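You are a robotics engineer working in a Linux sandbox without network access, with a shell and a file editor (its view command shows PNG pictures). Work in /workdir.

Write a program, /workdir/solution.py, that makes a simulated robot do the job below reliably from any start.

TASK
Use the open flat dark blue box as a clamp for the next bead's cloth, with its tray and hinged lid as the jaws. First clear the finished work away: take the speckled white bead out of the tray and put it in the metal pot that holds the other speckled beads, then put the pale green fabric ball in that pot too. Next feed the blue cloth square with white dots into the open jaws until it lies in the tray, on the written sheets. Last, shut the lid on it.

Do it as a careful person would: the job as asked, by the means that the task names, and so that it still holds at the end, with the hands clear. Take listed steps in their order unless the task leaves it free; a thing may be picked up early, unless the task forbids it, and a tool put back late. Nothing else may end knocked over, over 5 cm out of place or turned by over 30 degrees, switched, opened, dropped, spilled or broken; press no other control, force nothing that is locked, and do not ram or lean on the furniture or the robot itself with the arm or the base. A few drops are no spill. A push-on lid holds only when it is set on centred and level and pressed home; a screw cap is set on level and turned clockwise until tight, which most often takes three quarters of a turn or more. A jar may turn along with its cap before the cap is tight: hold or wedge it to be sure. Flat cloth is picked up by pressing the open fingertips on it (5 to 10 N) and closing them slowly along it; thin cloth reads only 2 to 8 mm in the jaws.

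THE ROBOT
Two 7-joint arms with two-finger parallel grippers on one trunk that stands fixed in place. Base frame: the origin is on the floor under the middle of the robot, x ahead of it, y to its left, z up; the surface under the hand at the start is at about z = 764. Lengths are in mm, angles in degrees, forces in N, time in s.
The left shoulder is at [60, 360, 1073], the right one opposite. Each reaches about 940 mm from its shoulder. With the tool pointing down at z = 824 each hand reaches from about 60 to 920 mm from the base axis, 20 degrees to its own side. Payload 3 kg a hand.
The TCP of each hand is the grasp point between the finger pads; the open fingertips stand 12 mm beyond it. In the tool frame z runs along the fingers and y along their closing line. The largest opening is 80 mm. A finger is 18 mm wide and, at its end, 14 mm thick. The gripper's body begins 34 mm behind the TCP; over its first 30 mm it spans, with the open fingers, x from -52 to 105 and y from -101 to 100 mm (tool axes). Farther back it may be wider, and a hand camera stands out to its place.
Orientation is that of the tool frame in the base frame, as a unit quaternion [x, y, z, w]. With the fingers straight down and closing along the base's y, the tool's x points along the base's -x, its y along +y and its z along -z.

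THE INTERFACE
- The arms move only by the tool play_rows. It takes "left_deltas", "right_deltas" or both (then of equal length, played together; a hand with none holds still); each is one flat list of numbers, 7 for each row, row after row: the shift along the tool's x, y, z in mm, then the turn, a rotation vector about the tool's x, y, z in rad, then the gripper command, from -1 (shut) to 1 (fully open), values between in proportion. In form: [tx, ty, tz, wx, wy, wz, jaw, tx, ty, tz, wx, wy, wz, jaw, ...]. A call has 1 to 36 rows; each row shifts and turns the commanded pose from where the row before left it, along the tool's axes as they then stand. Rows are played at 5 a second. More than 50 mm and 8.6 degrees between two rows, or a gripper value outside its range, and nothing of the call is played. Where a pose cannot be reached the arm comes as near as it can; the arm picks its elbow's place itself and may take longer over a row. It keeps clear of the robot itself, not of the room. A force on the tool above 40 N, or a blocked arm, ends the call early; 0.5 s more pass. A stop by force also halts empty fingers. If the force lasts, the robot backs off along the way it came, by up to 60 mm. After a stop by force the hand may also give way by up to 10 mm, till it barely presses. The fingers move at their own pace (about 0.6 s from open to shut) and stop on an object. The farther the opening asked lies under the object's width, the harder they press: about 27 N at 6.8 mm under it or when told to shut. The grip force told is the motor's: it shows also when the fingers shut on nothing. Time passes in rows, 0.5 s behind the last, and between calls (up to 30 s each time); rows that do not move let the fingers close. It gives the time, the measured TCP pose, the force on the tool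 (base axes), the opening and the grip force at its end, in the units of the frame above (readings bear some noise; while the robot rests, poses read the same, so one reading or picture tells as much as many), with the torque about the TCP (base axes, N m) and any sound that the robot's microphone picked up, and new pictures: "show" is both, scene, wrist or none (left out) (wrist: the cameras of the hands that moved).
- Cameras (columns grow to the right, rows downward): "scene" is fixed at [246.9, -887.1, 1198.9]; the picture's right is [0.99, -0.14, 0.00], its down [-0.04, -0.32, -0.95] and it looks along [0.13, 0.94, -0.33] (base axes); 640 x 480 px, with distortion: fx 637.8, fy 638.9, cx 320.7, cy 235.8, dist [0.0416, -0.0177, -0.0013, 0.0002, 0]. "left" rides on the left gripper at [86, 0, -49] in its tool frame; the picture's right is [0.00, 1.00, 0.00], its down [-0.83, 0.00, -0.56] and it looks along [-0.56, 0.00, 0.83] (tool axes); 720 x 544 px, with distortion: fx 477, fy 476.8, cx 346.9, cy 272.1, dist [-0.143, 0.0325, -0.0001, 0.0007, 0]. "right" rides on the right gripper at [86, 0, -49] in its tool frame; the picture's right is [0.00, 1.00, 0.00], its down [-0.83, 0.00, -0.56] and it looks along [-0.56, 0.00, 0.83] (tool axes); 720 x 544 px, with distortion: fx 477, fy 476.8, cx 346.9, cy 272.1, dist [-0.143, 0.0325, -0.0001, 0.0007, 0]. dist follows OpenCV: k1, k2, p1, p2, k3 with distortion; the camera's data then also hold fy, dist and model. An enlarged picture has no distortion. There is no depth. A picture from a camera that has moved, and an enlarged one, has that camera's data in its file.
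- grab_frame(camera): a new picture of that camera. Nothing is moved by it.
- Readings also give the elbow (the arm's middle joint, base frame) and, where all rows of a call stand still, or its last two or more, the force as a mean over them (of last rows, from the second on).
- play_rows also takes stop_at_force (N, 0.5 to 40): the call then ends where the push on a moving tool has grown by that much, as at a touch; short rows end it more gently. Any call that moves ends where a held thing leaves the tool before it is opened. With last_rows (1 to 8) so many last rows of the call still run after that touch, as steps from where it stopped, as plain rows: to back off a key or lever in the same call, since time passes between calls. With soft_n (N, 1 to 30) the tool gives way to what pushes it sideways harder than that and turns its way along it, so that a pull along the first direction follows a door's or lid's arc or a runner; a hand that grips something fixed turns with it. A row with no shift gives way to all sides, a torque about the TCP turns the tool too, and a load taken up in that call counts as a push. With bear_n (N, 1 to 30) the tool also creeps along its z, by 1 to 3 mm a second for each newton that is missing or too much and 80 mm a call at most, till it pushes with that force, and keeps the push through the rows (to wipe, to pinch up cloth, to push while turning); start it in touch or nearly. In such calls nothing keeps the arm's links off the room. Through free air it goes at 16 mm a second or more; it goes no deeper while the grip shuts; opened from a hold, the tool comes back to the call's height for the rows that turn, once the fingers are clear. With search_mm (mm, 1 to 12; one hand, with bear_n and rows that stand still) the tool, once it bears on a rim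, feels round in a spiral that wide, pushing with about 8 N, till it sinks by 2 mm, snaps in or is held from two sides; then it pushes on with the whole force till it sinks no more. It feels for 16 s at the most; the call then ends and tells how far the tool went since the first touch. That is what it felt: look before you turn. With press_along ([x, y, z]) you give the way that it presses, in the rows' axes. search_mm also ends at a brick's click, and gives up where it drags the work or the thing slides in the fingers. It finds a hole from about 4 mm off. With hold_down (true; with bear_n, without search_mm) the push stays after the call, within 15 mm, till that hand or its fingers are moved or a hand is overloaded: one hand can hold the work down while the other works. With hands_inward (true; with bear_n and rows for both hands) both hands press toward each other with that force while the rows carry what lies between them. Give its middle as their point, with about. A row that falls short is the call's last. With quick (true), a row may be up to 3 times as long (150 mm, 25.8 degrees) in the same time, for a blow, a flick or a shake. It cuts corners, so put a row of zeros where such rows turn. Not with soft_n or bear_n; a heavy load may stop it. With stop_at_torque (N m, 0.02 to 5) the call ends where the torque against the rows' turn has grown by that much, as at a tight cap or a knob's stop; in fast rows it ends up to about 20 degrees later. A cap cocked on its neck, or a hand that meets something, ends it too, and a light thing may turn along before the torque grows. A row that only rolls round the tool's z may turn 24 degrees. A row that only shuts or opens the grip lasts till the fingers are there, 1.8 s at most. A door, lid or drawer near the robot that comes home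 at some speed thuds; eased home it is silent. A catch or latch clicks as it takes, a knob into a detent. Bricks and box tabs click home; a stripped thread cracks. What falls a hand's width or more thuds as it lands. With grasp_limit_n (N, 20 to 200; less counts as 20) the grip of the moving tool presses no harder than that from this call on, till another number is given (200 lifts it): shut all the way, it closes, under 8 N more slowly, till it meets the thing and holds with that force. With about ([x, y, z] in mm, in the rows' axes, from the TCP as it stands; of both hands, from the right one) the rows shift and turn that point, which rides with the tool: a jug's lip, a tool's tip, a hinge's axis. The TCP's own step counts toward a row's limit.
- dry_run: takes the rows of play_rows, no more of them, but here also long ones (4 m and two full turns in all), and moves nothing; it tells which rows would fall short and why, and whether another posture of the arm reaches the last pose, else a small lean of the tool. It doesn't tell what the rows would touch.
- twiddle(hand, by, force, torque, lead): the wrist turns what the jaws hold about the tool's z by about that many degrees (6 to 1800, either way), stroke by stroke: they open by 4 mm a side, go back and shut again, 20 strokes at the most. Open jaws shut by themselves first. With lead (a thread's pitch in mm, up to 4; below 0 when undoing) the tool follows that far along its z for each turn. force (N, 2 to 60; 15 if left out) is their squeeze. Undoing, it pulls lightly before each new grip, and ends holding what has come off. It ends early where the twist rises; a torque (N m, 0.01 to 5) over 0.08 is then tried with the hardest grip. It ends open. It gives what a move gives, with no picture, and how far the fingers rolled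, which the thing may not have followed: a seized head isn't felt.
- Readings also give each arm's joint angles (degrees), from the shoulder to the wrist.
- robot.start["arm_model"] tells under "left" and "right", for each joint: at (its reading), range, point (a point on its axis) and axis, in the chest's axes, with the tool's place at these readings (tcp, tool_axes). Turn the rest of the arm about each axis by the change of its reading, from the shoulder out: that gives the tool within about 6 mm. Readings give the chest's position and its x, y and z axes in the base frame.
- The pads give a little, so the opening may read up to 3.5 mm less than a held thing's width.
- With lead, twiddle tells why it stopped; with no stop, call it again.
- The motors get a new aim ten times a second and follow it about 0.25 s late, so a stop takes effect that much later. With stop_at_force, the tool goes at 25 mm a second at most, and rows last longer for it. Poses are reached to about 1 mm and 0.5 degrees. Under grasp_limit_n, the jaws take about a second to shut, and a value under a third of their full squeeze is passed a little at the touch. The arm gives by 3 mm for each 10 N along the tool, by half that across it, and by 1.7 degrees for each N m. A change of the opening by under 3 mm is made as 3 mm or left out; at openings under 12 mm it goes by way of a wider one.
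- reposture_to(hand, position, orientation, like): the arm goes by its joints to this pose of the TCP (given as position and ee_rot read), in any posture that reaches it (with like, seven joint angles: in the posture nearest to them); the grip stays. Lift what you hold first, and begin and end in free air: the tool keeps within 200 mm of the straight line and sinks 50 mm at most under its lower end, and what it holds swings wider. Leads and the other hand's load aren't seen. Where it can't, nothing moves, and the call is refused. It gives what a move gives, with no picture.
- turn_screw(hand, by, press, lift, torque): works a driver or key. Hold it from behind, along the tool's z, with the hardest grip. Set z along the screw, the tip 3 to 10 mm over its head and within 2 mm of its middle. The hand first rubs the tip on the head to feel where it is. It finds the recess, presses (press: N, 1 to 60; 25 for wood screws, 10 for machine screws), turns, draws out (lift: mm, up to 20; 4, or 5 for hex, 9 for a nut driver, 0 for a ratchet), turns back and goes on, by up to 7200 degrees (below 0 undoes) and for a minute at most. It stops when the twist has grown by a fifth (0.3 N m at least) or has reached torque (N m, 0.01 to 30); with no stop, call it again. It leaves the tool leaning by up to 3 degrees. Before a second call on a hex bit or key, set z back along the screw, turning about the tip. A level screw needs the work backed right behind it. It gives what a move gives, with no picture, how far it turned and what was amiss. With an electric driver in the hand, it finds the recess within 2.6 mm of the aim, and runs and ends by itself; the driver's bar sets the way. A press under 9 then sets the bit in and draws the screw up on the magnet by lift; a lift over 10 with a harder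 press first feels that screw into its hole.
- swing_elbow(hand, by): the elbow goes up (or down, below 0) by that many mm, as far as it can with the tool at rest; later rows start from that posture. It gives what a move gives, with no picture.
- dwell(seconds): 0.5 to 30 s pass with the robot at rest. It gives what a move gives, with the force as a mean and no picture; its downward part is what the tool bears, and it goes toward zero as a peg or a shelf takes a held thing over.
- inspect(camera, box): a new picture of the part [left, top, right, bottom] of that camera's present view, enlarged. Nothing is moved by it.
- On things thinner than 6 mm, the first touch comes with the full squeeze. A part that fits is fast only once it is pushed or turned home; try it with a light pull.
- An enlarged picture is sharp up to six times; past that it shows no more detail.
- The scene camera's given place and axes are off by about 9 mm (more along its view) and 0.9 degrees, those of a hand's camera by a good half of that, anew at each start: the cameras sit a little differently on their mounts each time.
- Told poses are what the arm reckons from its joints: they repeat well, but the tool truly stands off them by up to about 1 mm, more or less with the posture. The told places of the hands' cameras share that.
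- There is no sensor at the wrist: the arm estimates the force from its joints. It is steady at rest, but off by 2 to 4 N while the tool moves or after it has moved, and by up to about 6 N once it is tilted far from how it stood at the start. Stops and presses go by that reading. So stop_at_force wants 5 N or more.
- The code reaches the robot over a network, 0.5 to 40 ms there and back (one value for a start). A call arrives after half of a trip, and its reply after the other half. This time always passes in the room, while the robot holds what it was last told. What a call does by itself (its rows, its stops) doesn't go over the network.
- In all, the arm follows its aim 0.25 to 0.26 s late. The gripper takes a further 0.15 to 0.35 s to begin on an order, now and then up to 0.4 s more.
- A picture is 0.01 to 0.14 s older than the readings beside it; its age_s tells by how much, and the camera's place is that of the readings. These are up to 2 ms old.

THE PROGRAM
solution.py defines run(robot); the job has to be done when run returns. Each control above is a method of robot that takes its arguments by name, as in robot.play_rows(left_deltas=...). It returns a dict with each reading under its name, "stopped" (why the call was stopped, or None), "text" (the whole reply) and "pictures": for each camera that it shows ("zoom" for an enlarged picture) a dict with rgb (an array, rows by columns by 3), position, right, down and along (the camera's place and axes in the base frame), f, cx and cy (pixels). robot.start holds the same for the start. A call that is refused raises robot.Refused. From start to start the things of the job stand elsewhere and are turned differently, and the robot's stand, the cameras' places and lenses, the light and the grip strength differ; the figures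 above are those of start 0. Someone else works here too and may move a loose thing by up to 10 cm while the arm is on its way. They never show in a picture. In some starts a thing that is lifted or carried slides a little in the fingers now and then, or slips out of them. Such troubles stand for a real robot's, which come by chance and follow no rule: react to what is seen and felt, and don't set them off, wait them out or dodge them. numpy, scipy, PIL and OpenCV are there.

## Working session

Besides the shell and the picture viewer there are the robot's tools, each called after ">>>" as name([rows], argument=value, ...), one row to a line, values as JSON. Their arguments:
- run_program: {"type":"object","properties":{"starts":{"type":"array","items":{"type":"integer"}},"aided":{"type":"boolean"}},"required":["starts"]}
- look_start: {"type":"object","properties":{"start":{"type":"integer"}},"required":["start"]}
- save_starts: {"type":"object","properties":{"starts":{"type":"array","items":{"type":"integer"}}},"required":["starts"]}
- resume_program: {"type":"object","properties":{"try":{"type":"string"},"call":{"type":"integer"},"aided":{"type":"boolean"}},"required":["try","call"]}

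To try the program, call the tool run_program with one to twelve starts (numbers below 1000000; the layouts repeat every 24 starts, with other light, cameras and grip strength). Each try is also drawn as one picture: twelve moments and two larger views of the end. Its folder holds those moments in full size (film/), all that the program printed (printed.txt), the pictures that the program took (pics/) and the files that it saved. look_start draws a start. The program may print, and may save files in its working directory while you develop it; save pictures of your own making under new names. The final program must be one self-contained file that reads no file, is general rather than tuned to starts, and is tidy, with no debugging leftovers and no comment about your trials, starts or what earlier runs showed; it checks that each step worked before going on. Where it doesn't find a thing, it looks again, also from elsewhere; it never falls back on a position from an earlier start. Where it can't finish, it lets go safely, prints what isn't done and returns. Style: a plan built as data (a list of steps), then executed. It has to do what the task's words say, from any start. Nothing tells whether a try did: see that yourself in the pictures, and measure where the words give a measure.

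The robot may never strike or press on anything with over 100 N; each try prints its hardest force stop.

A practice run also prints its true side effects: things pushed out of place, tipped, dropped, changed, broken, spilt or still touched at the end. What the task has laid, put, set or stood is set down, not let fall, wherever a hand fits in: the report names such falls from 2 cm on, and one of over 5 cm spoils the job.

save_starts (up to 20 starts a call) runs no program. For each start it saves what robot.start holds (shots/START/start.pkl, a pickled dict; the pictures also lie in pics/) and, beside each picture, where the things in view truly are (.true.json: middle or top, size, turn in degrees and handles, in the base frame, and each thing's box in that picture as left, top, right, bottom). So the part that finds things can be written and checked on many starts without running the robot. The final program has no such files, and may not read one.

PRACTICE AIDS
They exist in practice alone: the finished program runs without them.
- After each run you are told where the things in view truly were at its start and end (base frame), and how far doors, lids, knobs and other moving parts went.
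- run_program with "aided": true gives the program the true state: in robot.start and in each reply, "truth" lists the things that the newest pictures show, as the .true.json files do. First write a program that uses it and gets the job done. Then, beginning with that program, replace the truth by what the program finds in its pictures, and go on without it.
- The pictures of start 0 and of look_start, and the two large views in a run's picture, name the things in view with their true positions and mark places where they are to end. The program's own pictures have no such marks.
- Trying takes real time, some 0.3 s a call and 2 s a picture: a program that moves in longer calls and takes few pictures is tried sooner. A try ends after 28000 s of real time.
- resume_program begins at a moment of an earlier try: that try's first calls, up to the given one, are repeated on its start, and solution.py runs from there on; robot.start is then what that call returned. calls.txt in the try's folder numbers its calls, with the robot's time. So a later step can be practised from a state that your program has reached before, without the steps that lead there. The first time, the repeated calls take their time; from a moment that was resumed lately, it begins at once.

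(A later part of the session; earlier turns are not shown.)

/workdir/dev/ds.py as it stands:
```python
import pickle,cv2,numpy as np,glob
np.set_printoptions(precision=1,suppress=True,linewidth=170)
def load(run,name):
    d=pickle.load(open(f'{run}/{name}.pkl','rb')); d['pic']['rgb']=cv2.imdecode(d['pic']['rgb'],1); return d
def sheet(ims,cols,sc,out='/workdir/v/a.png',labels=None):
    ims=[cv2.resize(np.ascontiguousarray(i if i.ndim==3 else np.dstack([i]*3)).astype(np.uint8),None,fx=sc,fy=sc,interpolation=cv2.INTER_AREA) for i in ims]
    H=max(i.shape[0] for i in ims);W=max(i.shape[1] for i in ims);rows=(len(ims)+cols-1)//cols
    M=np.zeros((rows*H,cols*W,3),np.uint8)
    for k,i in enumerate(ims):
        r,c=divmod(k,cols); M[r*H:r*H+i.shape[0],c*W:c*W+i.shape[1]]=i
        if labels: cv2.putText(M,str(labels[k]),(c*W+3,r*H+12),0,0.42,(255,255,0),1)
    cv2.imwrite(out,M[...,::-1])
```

>>> run_program(starts=[12,13,14,15,16,17])

```text
start 12: the program ran to its end; ended at 138 s after 78 calls; force stops 0; side effects: none; picture: runs/033_start12/film.png
truly, at the start (base frame, mm): finished fabric bead middle [388.0, 141.0, 777.0], turned -91.0 degrees; pot of finished beads middle [289.0, -91.0, 790.0], turned -135.0 degrees; fabric ball middle [655.0, 31.0, 781.0], turned -90.0 degrees; patchwork square middle [370.0, 390.0, 760.0], its own corners [[311.0, 441.0, 760.0], [319.0, 331.0, 760.0], [429.0, 339.0, 760.0], [421.0, 449.0, 760.0]], 100% lying open; flat box for recipe sheets middle [410.0, 170.0, 766.0], turned -90.0 degrees; lid of the recipe box middle [502.0, 170.0, 837.0], turned to 110.0 degrees (shut 0.0, open 110.0); recipe sheet middle [410.0, 170.0, 764.0], its own corners [[351.0, 234.0, 764.0], [354.0, 104.0, 764.0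], [469.0, 106.0, 764.0], [466.0, 236.0, 764.0]], 100% lying open; recipe sheet middle [410.0, 170.0, 764.0], its own corners [[354.0, 236.0, 764.0], [351.0, 106.0, 764.0], [466.0, 104.0, 764.0], [469.0, 234.0, 764.0]], 100% lying open; stray fabric scrap middle [634.0, -9.0, 766.0], its own corners [[628.0, 5.0, 766.0], [627.0, -17.0, 766.0], [639.0, -18.0, 766.0], [640.0, -7.0, 766.0]], 100% lying open; leather thimble middle [666.0, -25.0, 772.0], turned -82.0 degrees; bail of the pot of finished beads middle [253.0, -127.0, 822.0], turned to -0.0 degrees (shut 0.0, open 165.0); finished fabric bead middle [273.0, -67.0, 777.0], turned 125.0 degrees; fabric scrap middle [681.0, -69.0, 766.0], its own corners [[677.0, -68.0, 766.0], [677.0, -72.0, 766.0], [686.0, -69.0, 766.0], [682.0, -65.0, 766.0]], 100% lying open; fabric scrap middle [680.0, -76.0, 766.0], its own corners [[677.0, -71.0, 766.0], [675.0, -81.0, 766.0], [682.0, -84.0, 766.0], [685.0, -70.0, 767.0]], 100% lying open; long darning needle middle [762.0, 249.0, 817.0], turned 56.0 degrees; fabric scrap middle [688.0, -64.0, 766.0], its own corners [[685.0, -60.0, 766.0], [685.0, -69.0, 766.0], [690.0, -68.0, 766.0], [692.0, -59.0, 766.0]], 100% lying open
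truly, at the end (base frame, mm): finished fabric bead middle [306.0, -78.0, 791.0], turned -62.0 degrees; pot of finished beads middle [290.0, -90.0, 790.0], turned -135.0 degrees; fabric ball middle [277.0, -99.0, 800.0], turned -116.0 degrees; patchwork square middle [408.0, 172.0, 767.0], its own corners [[346.0, 208.0, 765.0], [410.0, 145.0, 765.0], [457.0, 123.0, 772.0], [450.0, 227.0, 765.0]], 76% lying open; flat box for recipe sheets middle [410.0, 170.0, 766.0], turned -90.0 degrees; lid of the recipe box middle [409.0, 170.0, 773.0], turned to -0.0 degrees (shut 0.0, open 110.0); recipe sheet middle [410.0, 169.0, 764.0], its own corners [[351.0, 233.0, 764.0], [354.0, 103.0, 764.0], [469.0, 106.0, 764.0], [466.0, 235.0, 764.0]], 100% lying open; recipe sheet middle [410.0, 170.0, 764.0], its own corners [[353.0, 235.0, 764.0], [351.0, 105.0, 764.0], [466.0, 104.0, 764.0], [468.0, 234.0, 764.0]], 100% lying open; frosted craft mat middle [685.0, 101.0, 765.0], turned -90.0 degrees; stray fabric scrap middle [634.0, -9.0, 766.0], its own corners [[628.0, 5.0, 766.0], [627.0, -17.0, 766.0], [639.0, -18.0, 766.0], [640.0, -7.0, 766.0]], 100% lying open; stray fabric scrap middle [710.0, 76.0, 766.0], its own corners [[699.0, 81.0, 766.0], [696.0, 75.0, 766.0], [728.0, 70.0, 766.0], [717.0, 80.0, 766.0]], 100% lying open; leather thimble middle [666.0, -25.0, 772.0], turned -82.0 degrees; long darning needle middle [762.0, 249.0, 817.0], turned 56.0 degrees; finished fabric bead middle [274.0, -67.0, 777.0], turned 125.0 degrees; thread spool middle [757.0, 119.0, 791.0], turned 134.0 degrees; stray fabric scrap middle [733.0, 9.0, 766.0], its own corners [[727.0, 11.0, 766.0], [732.0, 4.0, 766.0], [739.0, 7.0, 767.0], [735.0, 17.0, 766.0]], 100% lying open
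truly, parts that move: lid of the recipe box turns from 0 (shut) to 110 (open) degrees: 110 at the start, -0 to 110 on the way, -0 at the end; bail of the pot of finished beads turns from 0 (shut) to 165 (open) degrees: -0 at the start, -0 to -0 on the way, -0 at the end; sewing box lid turns from 0 (shut) to 93 (open) degrees: -0 at the start, -0 to -0 on the way, -0 at the end; second drawer of the notions chest slides from 0 (shut) to 140 (open) mm: 0 at the start, 0 to 0 on the way, 0 at the end; bail of the small aluminium pot turns from 0 (shut) to 165 (open) degrees: -0 at the start, -0 to -0 on the way, -0 at the end; third drawer of the notions chest slides from 0 (shut) to 140 (open) mm: 0 at the start, 0 to 0 on the way, 0 at the end; top drawer of the notions chest slides from 0 (shut) to 140 (open) mm: 0 at the start, 0 to 0 on the way, 0 at the end; craft scale tare button slides from 0 (shut) to 2 (open) mm: -0 at the start, -0 to -0 on the way, -0 at the end
The job is done.

start 13: the program ran to its end; ended at 141 s after 78 calls; force stops 0; side effects: none; picture: runs/033_start13/film.png
truly, at the start (base frame, mm): finished fabric bead middle [438.0, -59.0, 777.0], turned -91.0 degrees; pot of finished beads middle [329.0, -422.0, 790.0], turned -147.0 degrees; fabric ball middle [705.0, -170.0, 781.0], turned -90.0 degrees; patchwork square middle [420.0, 190.0, 760.0], its own corners [[361.0, 241.0, 760.0], [369.0, 131.0, 760.0], [479.0, 139.0, 760.0], [471.0, 249.0, 760.0]], 100% lying open; flat box for recipe sheets middle [460.0, -30.0, 766.0], turned -90.0 degrees; lid of the recipe box middle [552.0, -30.0, 837.0], turned to 110.0 degrees (shut 0.0, open 110.0); bail of the pot of finished beads middle [287.0,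 -450.0, 822.0], turned to -0.0 degrees (shut 0.0, open 165.0); stray fabric scrap middle [684.0, -209.0, 766.0], its own corners [[678.0, -195.0, 766.0], [677.0, -217.0, 766.0], [689.0, -218.0, 766.0], [690.0, -207.0, 766.0]], 100% lying open; finished fabric bead middle [312.0, -445.0, 777.0], turned 113.0 degrees; sewing box lid middle [691.0, -481.0, 813.0], turned to -0.0 degrees (shut 0.0, open 93.0); leather thimble middle [716.0, -225.0, 772.0], turned -82.0 degrees; fabric scrap middle [730.0, -276.0, 766.0], its own corners [[727.0, -271.0, 766.0], [725.0, -281.0, 766.0], [732.0, -284.0, 766.0], [735.0, -270.0, 767.0]], 100% lying open; fabric scrap middle [735.0, -281.0, 766.0], its own corners [[733.0, -277.0, 767.0], [731.0, -285.0, 766.0], [737.0, -286.0, 766.0], [739.0, -277.0, 766.0]], 100% lying open; glass-headed pin middle [811.0, 83.0, 809.0], turned -47.0 degrees; fabric scrap middle [738.0, -264.0, 766.0], its own corners [[735.0, -260.0, 766.0], [735.0, -269.0, 766.0], [740.0, -268.0, 766.0], [742.0, -259.0, 766.0]], 100% lying open; glass-headed pin middle [802.0, 66.0, 808.0], turned 4.0 degrees
truly, at the end (base frame, mm): finished fabric bead middle [311.0, -431.0, 789.0], turned -125.0 degrees; pot of finished beads middle [328.0, -422.0, 790.0], turned -147.0 degrees; fabric ball middle [338.0, -409.0, 801.0], turned 158.0 degrees; flat box for recipe sheets middle [460.0, -30.0, 766.0], turned -90.0 degrees; lid of the recipe box middle [459.0, -30.0, 773.0], turned to -0.0 degrees (shut 0.0, open 110.0); recipe sheet middle [460.0, -30.0, 764.0], its own corners [[401.0, 34.0, 764.0], [404.0, -96.0, 764.0], [519.0, -94.0, 764.0], [516.0, 35.0, 764.0]], 100% lying open; recipe sheet middle [460.0, -30.0, 764.0], its own corners [[404.0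, 36.0, 764.0], [401.0, -94.0, 764.0], [516.0, -96.0, 764.0], [519.0, 34.0, 764.0]], 100% lying open; frosted craft mat middle [734.0, -100.0, 765.0], turned -90.0 degrees; stray fabric scrap middle [684.0, -209.0, 766.0], its own corners [[678.0, -195.0, 766.0], [677.0, -217.0, 766.0], [689.0, -218.0, 766.0], [690.0, -207.0, 766.0]], 100% lying open; stray fabric scrap middle [760.0, -124.0, 766.0], its own corners [[749.0, -119.0, 766.0], [746.0, -125.0, 766.0], [778.0, -130.0, 766.0], [767.0, -121.0, 766.0]], 100% lying open; leather thimble middle [716.0, -225.0, 772.0], turned -82.0 degrees; long darning needle middle [812.0, 49.0, 817.0], turned 56.0 degrees; thread spool middle [807.0, -81.0, 791.0], turned 134.0 degrees; glass-headed pin middle [811.0, 83.0, 809.0], turned -47.0 degrees; glass-headed pin middle [831.0, 48.0, 809.0], turned 107.0 degrees; stray fabric scrap middle [783.0, -191.0, 766.0], its own corners [[777.0, -190.0, 766.0], [782.0, -196.0, 766.0], [788.0, -193.0, 767.0], [785.0, -183.0, 766.0]], 100% lying open
truly, parts that move: lid of the recipe box turns from 0 (shut) to 110 (open) degrees: 110 at the start, -0 to 110 on the way, -0 at the end; bail of the pot of finished beads turns from 0 (shut) to 165 (open) degrees: -0 at the start, -0 to -0 on the way, -0 at the end; sewing box lid turns from 0 (shut) to 93 (open) degrees: -0 at the start, -0 to -0 on the way, -0 at the end; craft scale tare button slides from 0 (shut) to 2 (open) mm: -0 at the start, -0 to -0 on the way, -0 at the end
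The job is done.

start 14: the program ran to its end; ended at 138 s after 78 calls; force stops 0; side effects: none; picture: runs/033_start14/film.png
truly, at the start (base frame, mm): finished fabric bead middle [388.0, 91.0, 777.0], turned -91.0 degrees; pot of finished beads middle [293.0, -301.0, 790.0], turned -42.0 degrees; fabric ball middle [655.0, -20.0, 781.0], turned -90.0 degrees; patchwork square middle [370.0, 340.0, 760.0], its own corners [[311.0, 391.0, 760.0], [319.0, 281.0, 760.0], [429.0, 289.0, 760.0], [421.0, 399.0, 760.0]], 100% lying open; flat box for recipe sheets middle [410.0, 120.0, 766.0], turned -90.0 degrees; lid of the recipe box middle [502.0, 120.0, 837.0], turned to 110.0 degrees (shut 0.0, open 110.0); bail of the small aluminium pot middle [775.0, -206.0, 828.0], turned to -0.0 degrees (shut 0.0, open 165.0); small aluminium pot middle [771.0, -155.0, 796.0], turned -85.0 degrees; thread cone middle [775.0, -157.0, 787.0], turned -135.0 degrees; fabric scrap middle [685.0, -131.0, 766.0], its own corners [[683.0, -127.0, 767.0], [681.0, -135.0, 766.0], [687.0, -136.0, 766.0], [689.0, -127.0, 766.0]], 100% lying open; fabric scrap middle [698.0, -136.0, 766.0], its own corners [[692.0, -131.0, 766.0], [699.0, -140.0, 766.0], [702.0, -141.0, 766.0], [700.0, -133.0, 766.0]], 100% lying open; fabric scrap middle [680.0, -126.0, 766.0], its own corners [[677.0, -121.0, 766.0], [675.0, -131.0, 766.0], [682.0, -134.0, 766.0], [685.0, -120.0, 767.0]], 100% lying open; sewing box lid middle [641.0, -331.0, 813.0], turned to -0.0 degrees (shut 0.0, open 93.0); fabric scrap middle [699.0, -131.0, 766.0], its own corners [[694.0, -128.0, 766.0], [694.0, -135.0, 766.0], [704.0, -135.0, 766.0], [705.0, -127.0, 766.0]], 100% lying open; fabric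 scrap middle [695.0, -124.0, 766.0], its own corners [[686.0, -119.0, 767.0], [684.0, -128.0, 766.0], [703.0, -129.0, 766.0], [709.0, -120.0, 766.0]], 100% lying open; fabric scrap middle [681.0, -119.0, 766.0], its own corners [[677.0, -118.0, 766.0], [677.0, -122.0, 766.0], [686.0, -120.0, 766.0], [682.0, -115.0, 766.0]], 100% lying open
truly, at the end (base frame, mm): finished fabric bead middle [273.0, -305.0, 791.0], turned -138.0 degrees; pot of finished beads middle [291.0, -302.0, 790.0], turned -41.0 degrees; fabric ball middle [324.0, -297.0, 800.0], turned 2.0 degrees; patchwork square middle [412.0, 120.0, 766.0], its own corners [[358.0, 172.0, 765.0], [371.0, 66.0, 765.0], [459.0, 78.0, 765.0], [468.0, 169.0, 765.0]], 87% lying open; flat box for recipe sheets middle [410.0, 120.0, 766.0], turned -90.0 degrees; lid of the recipe box middle [409.0, 120.0, 773.0], turned to -0.0 degrees (shut 0.0, open 110.0); recipe sheet middle [410.0, 120.0, 764.0], its own corners [[351.0, 184.0, 764.0], [354.0, 54.0, 764.0], [469.0, 56.0, 764.0], [466.0, 186.0, 764.0]], 100% lying open; recipe sheet middle [410.0, 120.0, 764.0], its own corners [[354.0, 186.0, 764.0], [351.0, 56.0, 764.0], [466.0, 54.0, 764.0], [469.0, 184.0, 764.0]], 100% lying open; frosted craft mat middle [685.0, 50.0, 765.0], turned -90.0 degrees; stray fabric scrap middle [634.0, -59.0, 766.0], its own corners [[628.0, -45.0, 766.0], [627.0, -67.0, 766.0], [639.0, -68.0, 766.0], [640.0, -57.0, 766.0]], 100% lying open; stray fabric scrap middle [710.0, 26.0, 766.0], its own corners [[699.0, 31.0, 766.0], [696.0, 25.0, 766.0], [728.0, 20.0, 766.0], [717.0, 29.0, 766.0]], 100% lying open; leather thimble middle [666.0, -75.0, 772.0], turned -82.0 degrees; long darning needle middle [762.0, 199.0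, 817.0], turned 56.0 degrees; thread spool middle [757.0, 69.0, 791.0], turned 134.0 degrees; stray fabric scrap middle [733.0, -41.0, 766.0], its own corners [[727.0, -40.0, 766.0], [732.0, -46.0, 766.0], [739.0, -43.0, 767.0], [735.0, -33.0, 766.0]], 100% lying open; fabric scrap middle [702.0, -87.0, 766.0], its own corners [[698.0, -80.0, 766.0], [698.0, -92.0, 766.0], [708.0, -90.0, 766.0], [708.0, -90.0, 766.0]], 100% lying open
truly, parts that move: lid of the recipe box turns from 0 (shut) to 110 (open) degrees: 110 at the start, -0 to 110 on the way, -0 at the end; bail of the small aluminium pot turns from 0 (shut) to 165 (open) degrees: -0 at the start, -0 to -0 on the way, -0 at the end; sewing box lid turns from 0 (shut) to 93 (open) degrees: -0 at the start, -0 to -0 on the way, -0 at the end; bail of the pot of finished beads turns from 0 (shut) to 165 (open) degrees: -0 at the start, -0 to -0 on the way, -0 at the end; top drawer of the notions chest slides from 0 (shut) to 140 (open) mm: 0 at the start, 0 to 0 on the way, 0 at the end; second drawer of the notions chest slides from 0 (shut) to 140 (open) mm: 0 at the start, 0 to 0 on the way, 0 at the end; craft scale tare button slides from 0 (shut) to 2 (open) mm: -0 at the start, -0 to -0 on the way, -0 at the end
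The job is done.

start 15: the program ran to its end; ended at 137 s after 78 calls; force stops 0; side effects: none; picture: runs/033_start15/film.png
truly, at the start (base frame, mm): finished fabric bead middle [388.0, 91.0, 777.0], turned -91.0 degrees; pot of finished beads middle [344.0, -53.0, 790.0], turned 105.0 degrees; fabric ball middle [655.0, -20.0, 781.0], turned -90.0 degrees; patchwork square middle [370.0, 340.0, 760.0], its own corners [[311.0, 391.0, 760.0], [319.0, 281.0, 760.0], [429.0, 289.0, 760.0], [421.0, 399.0, 760.0]], 100% lying open; flat box for recipe sheets middle [410.0, 120.0, 766.0], turned -90.0 degrees; lid of the recipe box middle [502.0, 120.0, 837.0], turned to 110.0 degrees (shut 0.0, open 110.0); recipe sheet middle [410.0, 120.0, 764.0], its own corners [[351.0, 184.0, 764.0], [354.0, 54.0, 764.0], [469.0, 56.0, 764.0], [466.0, 186.0, 764.0]], 100% lying open; recipe sheet middle [410.0, 120.0, 764.0], its own corners [[354.0, 186.0, 764.0], [351.0, 56.0, 764.0], [466.0, 54.0, 764.0], [469.0, 184.0, 764.0]], 100% lying open; stray fabric scrap middle [634.0, -59.0, 766.0], its own corners [[628.0, -45.0, 766.0], [627.0, -67.0, 766.0], [639.0, -68.0, 766.0], [640.0, -57.0, 766.0]], 100% lying open; leather thimble middle [666.0, -75.0, 772.0], turned -82.0 degrees; fabric scrap middle [681.0, -119.0, 766.0], its own corners [[677.0, -118.0, 766.0], [677.0, -122.0, 766.0], [686.0, -120.0, 766.0], [682.0, -115.0, 766.0]], 100% lying open; fabric scrap middle [688.0, -114.0, 766.0], its own corners [[685.0, -110.0, 766.0], [685.0, -119.0, 766.0], [690.0, -118.0, 766.0], [692.0, -109.0, 766.0]], 100% lying open; fabric scrap middle [680.0, -126.0, 766.0], its own corners [[677.0, -121.0, 766.0], [675.0, -131.0, 766.0], [682.0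, -134.0, 766.0], [685.0, -120.0, 767.0]], 100% lying open; fabric scrap middle [702.0, -87.0, 766.0], its own corners [[698.0, -80.0, 766.0], [698.0, -92.0, 766.0], [708.0, -90.0, 766.0], [708.0, -90.0, 766.0]], 100% lying open; bail of the small aluminium pot middle [775.0, -206.0, 828.0], turned to -0.0 degrees (shut 0.0, open 165.0); fabric scrap middle [707.0, -86.0, 766.0], its own corners [[703.0, -83.0, 766.0], [706.0, -90.0, 766.0], [712.0, -89.0, 767.0], [709.0, -84.0, 766.0]], 100% lying open
truly, at the end (base frame, mm): finished fabric bead middle [359.0, -66.0, 789.0], turned -139.0 degrees; pot of finished beads middle [342.0, -56.0, 790.0], turned 104.0 degrees; fabric ball middle [342.0, -40.0, 800.0], turned -107.0 degrees; patchwork square middle [410.0, 121.0, 766.0], its own corners [[353.0, 172.0, 765.0], [370.0, 65.0, 765.0], [460.0, 75.0, 765.0], [463.0, 174.0, 765.0]], 93% lying open; flat box for recipe sheets middle [410.0, 120.0, 766.0], turned -90.0 degrees; lid of the recipe box middle [409.0, 120.0, 773.0], turned to -0.0 degrees (shut 0.0, open 110.0); recipe sheet middle [410.0, 119.0, 764.0], its own corners [[351.0, 183.0, 764.0], [354.0, 53.0, 764.0], [469.0, 56.0, 764.0], [466.0, 186.0, 764.0]], 100% lying open; recipe sheet middle [410.0, 120.0, 764.0], its own corners [[354.0, 186.0, 764.0], [352.0, 56.0, 764.0], [467.0, 54.0, 764.0], [469.0, 184.0, 764.0]], 100% lying open; bail of the pot of finished beads middle [329.0, -7.0, 822.0], turned to -0.0 degrees (shut 0.0, open 165.0); threaded needle middle [336.0, -43.0, 809.0], turned 62.0 degrees; finished fabric bead middle [353.0, -28.0, 777.0], turned 5.0 degrees; finished fabric bead middle [376.0, -51.0, 777.0], turned 17.0 degrees; finished fabric bead middle [325.0, -32.0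, 777.0], turned 4.0 degrees; finished fabric bead middle [313.0, -58.0, 777.0], turned 4.0 degrees; finished fabric bead middle [358.0, -87.0, 777.0], turned -5.0 degrees; finished fabric bead middle [329.0, -82.0, 777.0], turned 4.0 degrees
truly, parts that move: lid of the recipe box turns from 0 (shut) to 110 (open) degrees: 110 at the start, -0 to 110 on the way, -0 at the end; bail of the small aluminium pot turns from 0 (shut) to 165 (open) degrees: -0 at the start, -0 to -0 on the way, -0 at the end; bail of the pot of finished beads turns from 0 (shut) to 165 (open) degrees: -0 at the start, -0 to -0 on the way, -0 at the end; sewing box lid turns from 0 (shut) to 93 (open) degrees: -0 at the start, -0 to -0 on the way, -0 at the end; top drawer of the notions chest slides from 0 (shut) to 140 (open) mm: 0 at the start, 0 to 0 on the way, 0 at the end
The job is done.

start 16: the program ran to its end; ended at 142 s after 78 calls; force stops 0; side effects: none; picture: runs/033_start16/film.png
truly, at the start (base frame, mm): finished fabric bead middle [388.0, 91.0, 777.0], turned -91.0 degrees; pot of finished beads middle [330.0, -341.0, 790.0], turned 68.0 degrees; fabric ball middle [655.0, -19.0, 781.0], turned -90.0 degrees; patchwork square middle [370.0, 340.0, 760.0], its own corners [[311.0, 391.0, 760.0], [319.0, 281.0, 760.0], [429.0, 289.0, 760.0], [421.0, 399.0, 760.0]], 100% lying open; flat box for recipe sheets middle [410.0, 120.0, 766.0], turned -90.0 degrees; lid of the recipe box middle [502.0, 120.0, 837.0], turned to 110.0 degrees (shut 0.0, open 110.0); bail of the small aluminium pot middle [775.0, -206.0, 828.0], turned to -0.0 degrees (shut 0.0, open 165.0); glass-headed pin middle [761.0, 233.0, 809.0], turned -47.0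 degrees; glass-headed pin middle [752.0, 216.0, 808.0], turned 4.0 degrees; glass-headed pin middle [779.0, 241.0, 808.0], turned -99.0 degrees; scrap bowl middle [740.0, 405.0, 782.0], turned -90.0 degrees; threaded needle middle [654.0, -28.0, 787.0], turned 83.0 degrees; small aluminium pot middle [771.0, -155.0, 796.0], turned -85.0 degrees; long darning needle middle [762.0, 199.0, 817.0], turned 56.0 degrees; glass-headed pin middle [793.0, 228.0, 809.0], turned -150.0 degrees; leather thimble middle [666.0, -75.0, 772.0], turned -82.0 degrees
truly, at the end (base frame, mm): finished fabric bead middle [319.0, -357.0, 790.0], turned -125.0 degrees; pot of finished beads middle [330.0, -341.0, 790.0], turned 68.0 degrees; fabric ball middle [343.0, -335.0, 802.0], turned 137.0 degrees; flat box for recipe sheets middle [410.0, 120.0, 766.0], turned -90.0 degrees; lid of the recipe box middle [409.0, 120.0, 773.0], turned to -0.0 degrees (shut 0.0, open 110.0); frosted craft mat middle [684.0, 51.0, 765.0], turned -90.0 degrees; stray fabric scrap middle [634.0, -59.0, 766.0], its own corners [[628.0, -45.0, 766.0], [627.0, -67.0, 766.0], [639.0, -68.0, 766.0], [640.0, -57.0, 766.0]], 100% lying open; stray fabric scrap middle [710.0, 26.0, 766.0], its own corners [[699.0, 31.0, 766.0], [696.0, 25.0, 766.0], [728.0, 20.0, 766.0], [717.0, 30.0, 766.0]], 100% lying open; leather thimble middle [666.0, -75.0, 772.0], turned -82.0 degrees; long darning needle middle [762.0, 199.0, 817.0], turned 56.0 degrees; thread spool middle [757.0, 69.0, 791.0], turned 134.0 degrees; glass-headed pin middle [781.0, 199.0, 809.0], turned 107.0 degrees; pincushion middle [775.0, 218.0, 788.0], turned -90.0 degrees; stray fabric scrap middle [748.0, -20.0, 766.0], its own corners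 [[739.0, -15.0, 766.0], [739.0, -15.0, 766.0], [756.0, -31.0, 766.0], [749.0, -12.0, 766.0]], 100% lying open; stray fabric scrap middle [740.0, -38.0, 766.0], its own corners [[735.0, -34.0, 766.0], [737.0, -44.0, 766.0], [745.0, -42.0, 766.0], [742.0, -32.0, 766.0]], 100% lying open; glass-headed pin middle [797.0, 209.0, 808.0], turned 159.0 degrees
truly, parts that move: lid of the recipe box turns from 0 (shut) to 110 (open) degrees: 110 at the start, -0 to 110 on the way, -0 at the end; bail of the small aluminium pot turns from 0 (shut) to 165 (open) degrees: -0 at the start, -0 to -0 on the way, -0 at the end; bail of the pot of finished beads turns from 0 (shut) to 165 (open) degrees: -0 at the start, -0 to -0 on the way, -0 at the end; sewing box lid turns from 0 (shut) to 93 (open) degrees: -0 at the start, -0 to -0 on the way, -0 at the end; top drawer of the notions chest slides from 0 (shut) to 140 (open) mm: 0 at the start, 0 to 0 on the way, 0 at the end; second drawer of the notions chest slides from 0 (shut) to 140 (open) mm: 0 at the start, 0 to 0 on the way, 0 at the end; third drawer of the notions chest slides from 0 (shut) to 140 (open) mm: 0 at the start, 0 to 0 on the way, 0 at the end; bottom drawer of the notions chest slides from 0 (shut) to 140 (open) mm: 0 at the start, 0 to 0 on the way, 0 at the end
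The job is done.

start 17: the program ran to its end; ended at 141 s after 78 calls; force stops 0; side effects: none; picture: runs/033_start17/film.png
truly, at the start (base frame, mm): finished fabric bead middle [388.0, 41.0, 777.0], turned -91.0 degrees; pot of finished beads middle [295.0, -308.0, 790.0], turned 93.0 degrees; fabric ball middle [655.0, -70.0, 781.0], turned -90.0 degrees; patchwork square middle [370.0, 290.0, 760.0], its own corners [[311.0, 341.0, 760.0], [319.0, 231.0, 760.0], [429.0, 239.0, 760.0], [421.0, 349.0, 760.0]], 100% lying open; flat box for recipe sheets middle [410.0, 70.0, 766.0], turned -90.0 degrees; lid of the recipe box middle [502.0, 70.0, 837.0], turned to 110.0 degrees (shut 0.0, open 110.0); bail of the small aluminium pot middle [775.0, -256.0, 828.0], turned to -0.0 degrees (shut 0.0, open 165.0); sewing box lid middle [641.0, -381.0, 813.0], turned to -0.0 degrees (shut 0.0, open 93.0); small aluminium pot middle [771.0, -205.0, 796.0], turned -85.0 degrees; fabric scrap middle [685.0, -181.0, 766.0], its own corners [[683.0, -177.0, 767.0], [681.0, -185.0, 766.0], [687.0, -186.0, 766.0], [689.0, -177.0, 766.0]], 100% lying open; fabric scrap middle [680.0, -176.0, 766.0], its own corners [[677.0, -171.0, 766.0], [675.0, -181.0, 766.0], [682.0, -184.0, 766.0], [685.0, -170.0, 767.0]], 100% lying open; fabric scrap middle [698.0, -186.0, 766.0], its own corners [[692.0, -181.0, 766.0], [699.0, -190.0, 766.0], [702.0, -191.0, 766.0], [700.0, -183.0, 766.0]], 100% lying open; fabric scrap middle [681.0, -169.0, 766.0], its own corners [[677.0, -168.0, 766.0], [677.0, -172.0, 766.0], [686.0, -170.0, 766.0], [682.0, -165.0, 766.0]], 100% lying open; thread cone middle [775.0, -207.0, 787.0], turned -135.0 degrees; fabric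 scrap middle [699.0, -181.0, 766.0], its own corners [[694.0, -178.0, 766.0], [694.0, -185.0, 766.0], [704.0, -185.0, 766.0], [705.0, -177.0, 766.0]], 100% lying open; fabric scrap middle [695.0, -174.0, 766.0], its own corners [[686.0, -169.0, 767.0], [684.0, -178.0, 766.0], [703.0, -179.0, 766.0], [709.0, -170.0, 766.0]], 100% lying open
truly, at the end (base frame, mm): finished fabric bead middle [312.0, -320.0, 791.0], turned 134.0 degrees; pot of finished beads middle [297.0, -310.0, 790.0], turned 93.0 degrees; fabric ball middle [281.0, -302.0, 800.0], turned -176.0 degrees; patchwork square middle [411.0, 68.0, 766.0], its own corners [[354.0, 117.0, 765.0], [373.0, 12.0, 765.0], [455.0, 21.0, 765.0], [464.0, 121.0, 765.0]], 88% lying open; flat box for recipe sheets middle [412.0, 70.0, 766.0], turned -90.0 degrees; lid of the recipe box middle [410.0, 70.0, 773.0], turned to -0.0 degrees (shut 0.0, open 110.0); recipe sheet middle [411.0, 69.0, 764.0], its own corners [[352.0, 133.0, 764.0], [355.0, 3.0, 764.0], [470.0, 6.0, 764.0], [467.0, 135.0, 764.0]], 100% lying open; recipe sheet middle [411.0, 70.0, 764.0], its own corners [[355.0, 136.0, 764.0], [353.0, 6.0, 764.0], [468.0, 4.0, 764.0], [470.0, 134.0, 764.0]], 100% lying open; frosted craft mat middle [684.0, 0.0, 765.0], turned -90.0 degrees; stray fabric scrap middle [634.0, -109.0, 766.0], its own corners [[628.0, -95.0, 766.0], [627.0, -117.0, 766.0], [639.0, -118.0, 766.0], [640.0, -107.0, 766.0]], 100% lying open; stray fabric scrap middle [710.0, -24.0, 766.0], its own corners [[699.0, -19.0, 766.0], [696.0, -25.0, 766.0], [728.0, -30.0, 766.0], [717.0, -21.0, 766.0]], 100% lying open; leather thimble middle [666.0, -125.0, 772.0], turned -82.0 degrees; long darning needle middle [762.0, 149.0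, 817.0], turned 56.0 degrees; thread spool middle [757.0, 19.0, 791.0], turned 134.0 degrees; glass-headed pin middle [781.0, 148.0, 809.0], turned 107.0 degrees; stray fabric scrap middle [733.0, -91.0, 766.0], its own corners [[727.0, -90.0, 766.0], [732.0, -96.0, 766.0], [739.0, -93.0, 767.0], [735.0, -83.0, 766.0]], 100% lying open
truly, parts that move: lid of the recipe box turns from 0 (shut) to 110 (open) degrees: 110 at the start, -0 to 110 on the way, -0 at the end; bail of the small aluminium pot turns from 0 (shut) to 165 (open) degrees: -0 at the start, -0 to -0 on the way, -0 at the end; sewing box lid turns from 0 (shut) to 93 (open) degrees: -0 at the start, -0 to -0 on the way, -0 at the end; bail of the pot of finished beads turns from 0 (shut) to 165 (open) degrees: -0 at the start, -0 to -0 on the way, -0 at the end; craft scale tare button slides from 0 (shut) to 2 (open) mm: -0 at the start, -0 to -0 on the way, -0 at the end
The job is done.
```

```bash
cd /workdir && ls runs/033_start12/pics | head -60 | tr '\n' ' '; cat > dev/endsheet.py <<'EOF'
import sys,glob,cv2
from ds import sheet
ims=[];lab=[]
for r in sorted(glob.glob(f'/workdir/runs/{sys.argv[1]}_*')):
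    P=sorted(glob.glob(r+'/pics/*right.png')+glob.glob(r+'/pics/*right.jpg'))
    for k in (-9,-3,-1):
        ims.append(cv2.imread(P[k])[40:400,130:600,::-1]); lab.append(r.split('_')[-1])
sheet(ims,6,0.5,labels=lab)
EOF
cd dev && python endsheet.py 033
```

```text
000_left.json 000_left.png 000_right.json 000_right.png 000_scene.json 000_scene.png 004_right.json 004_right.png 006_right.json 006_right.png 008_right.json 008_right.png 011_right.json 011_right.png 013_right.json 013_right.png 016_right.json 016_right.png 018_right.json 018_right.png 025_right.json 025_right.png 032_right.json 032_right.png 035_right.json 035_right.png 037_right.json 037_right.png 044_right.json 044_right.png 052_right.json 052_right.png 054_right.json 054_right.png 056_right.json 056_right.png 059_right.json 059_right.png 071_right.json 071_right.png 078_right.json 078_right.png 081_right.json 081_right.png 083_right.json 083_right.png 097_right.json 097_right.png 
```

View /workdir/v/a.png

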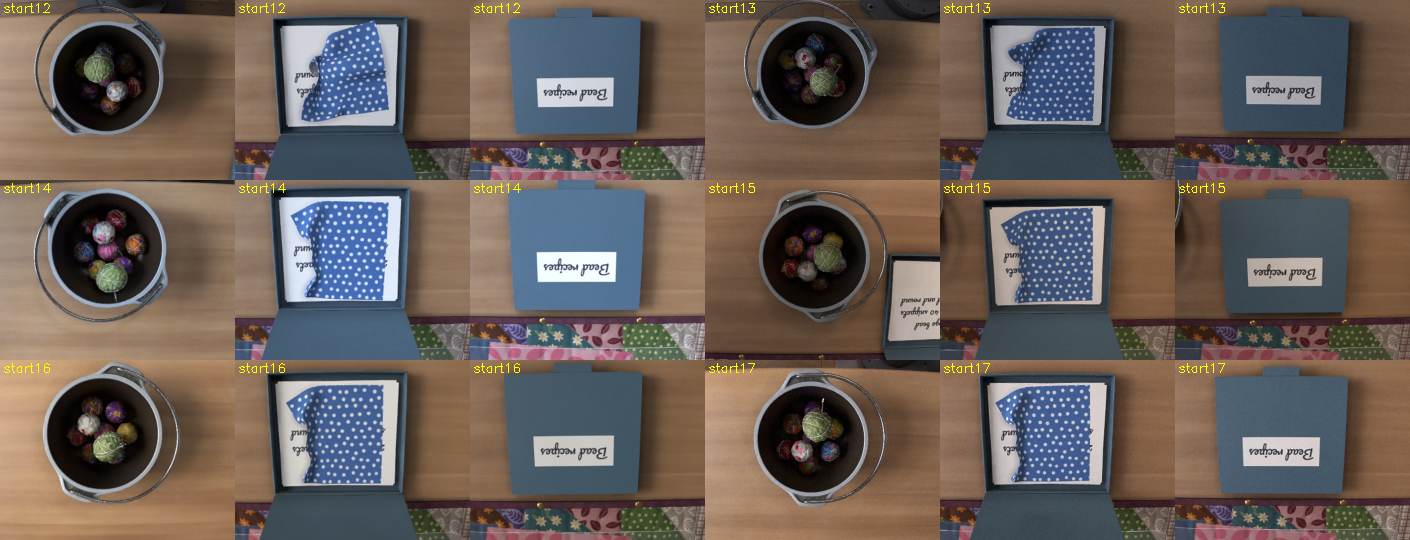

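```bash
cd /workdir && md5sum solution.py && wc -l solution.py && python -m pyflakes solution.py; ls
```

```text
f0a885523cf5bc5d1aacc0050cc3fc9a  solution.py
957 solution.py
build.sh
dev
mont.py
pics
pp.sh
res.sh
runs
shots
solution.py
start0
summ.py
v
python3.13: No module named pyflakes
```

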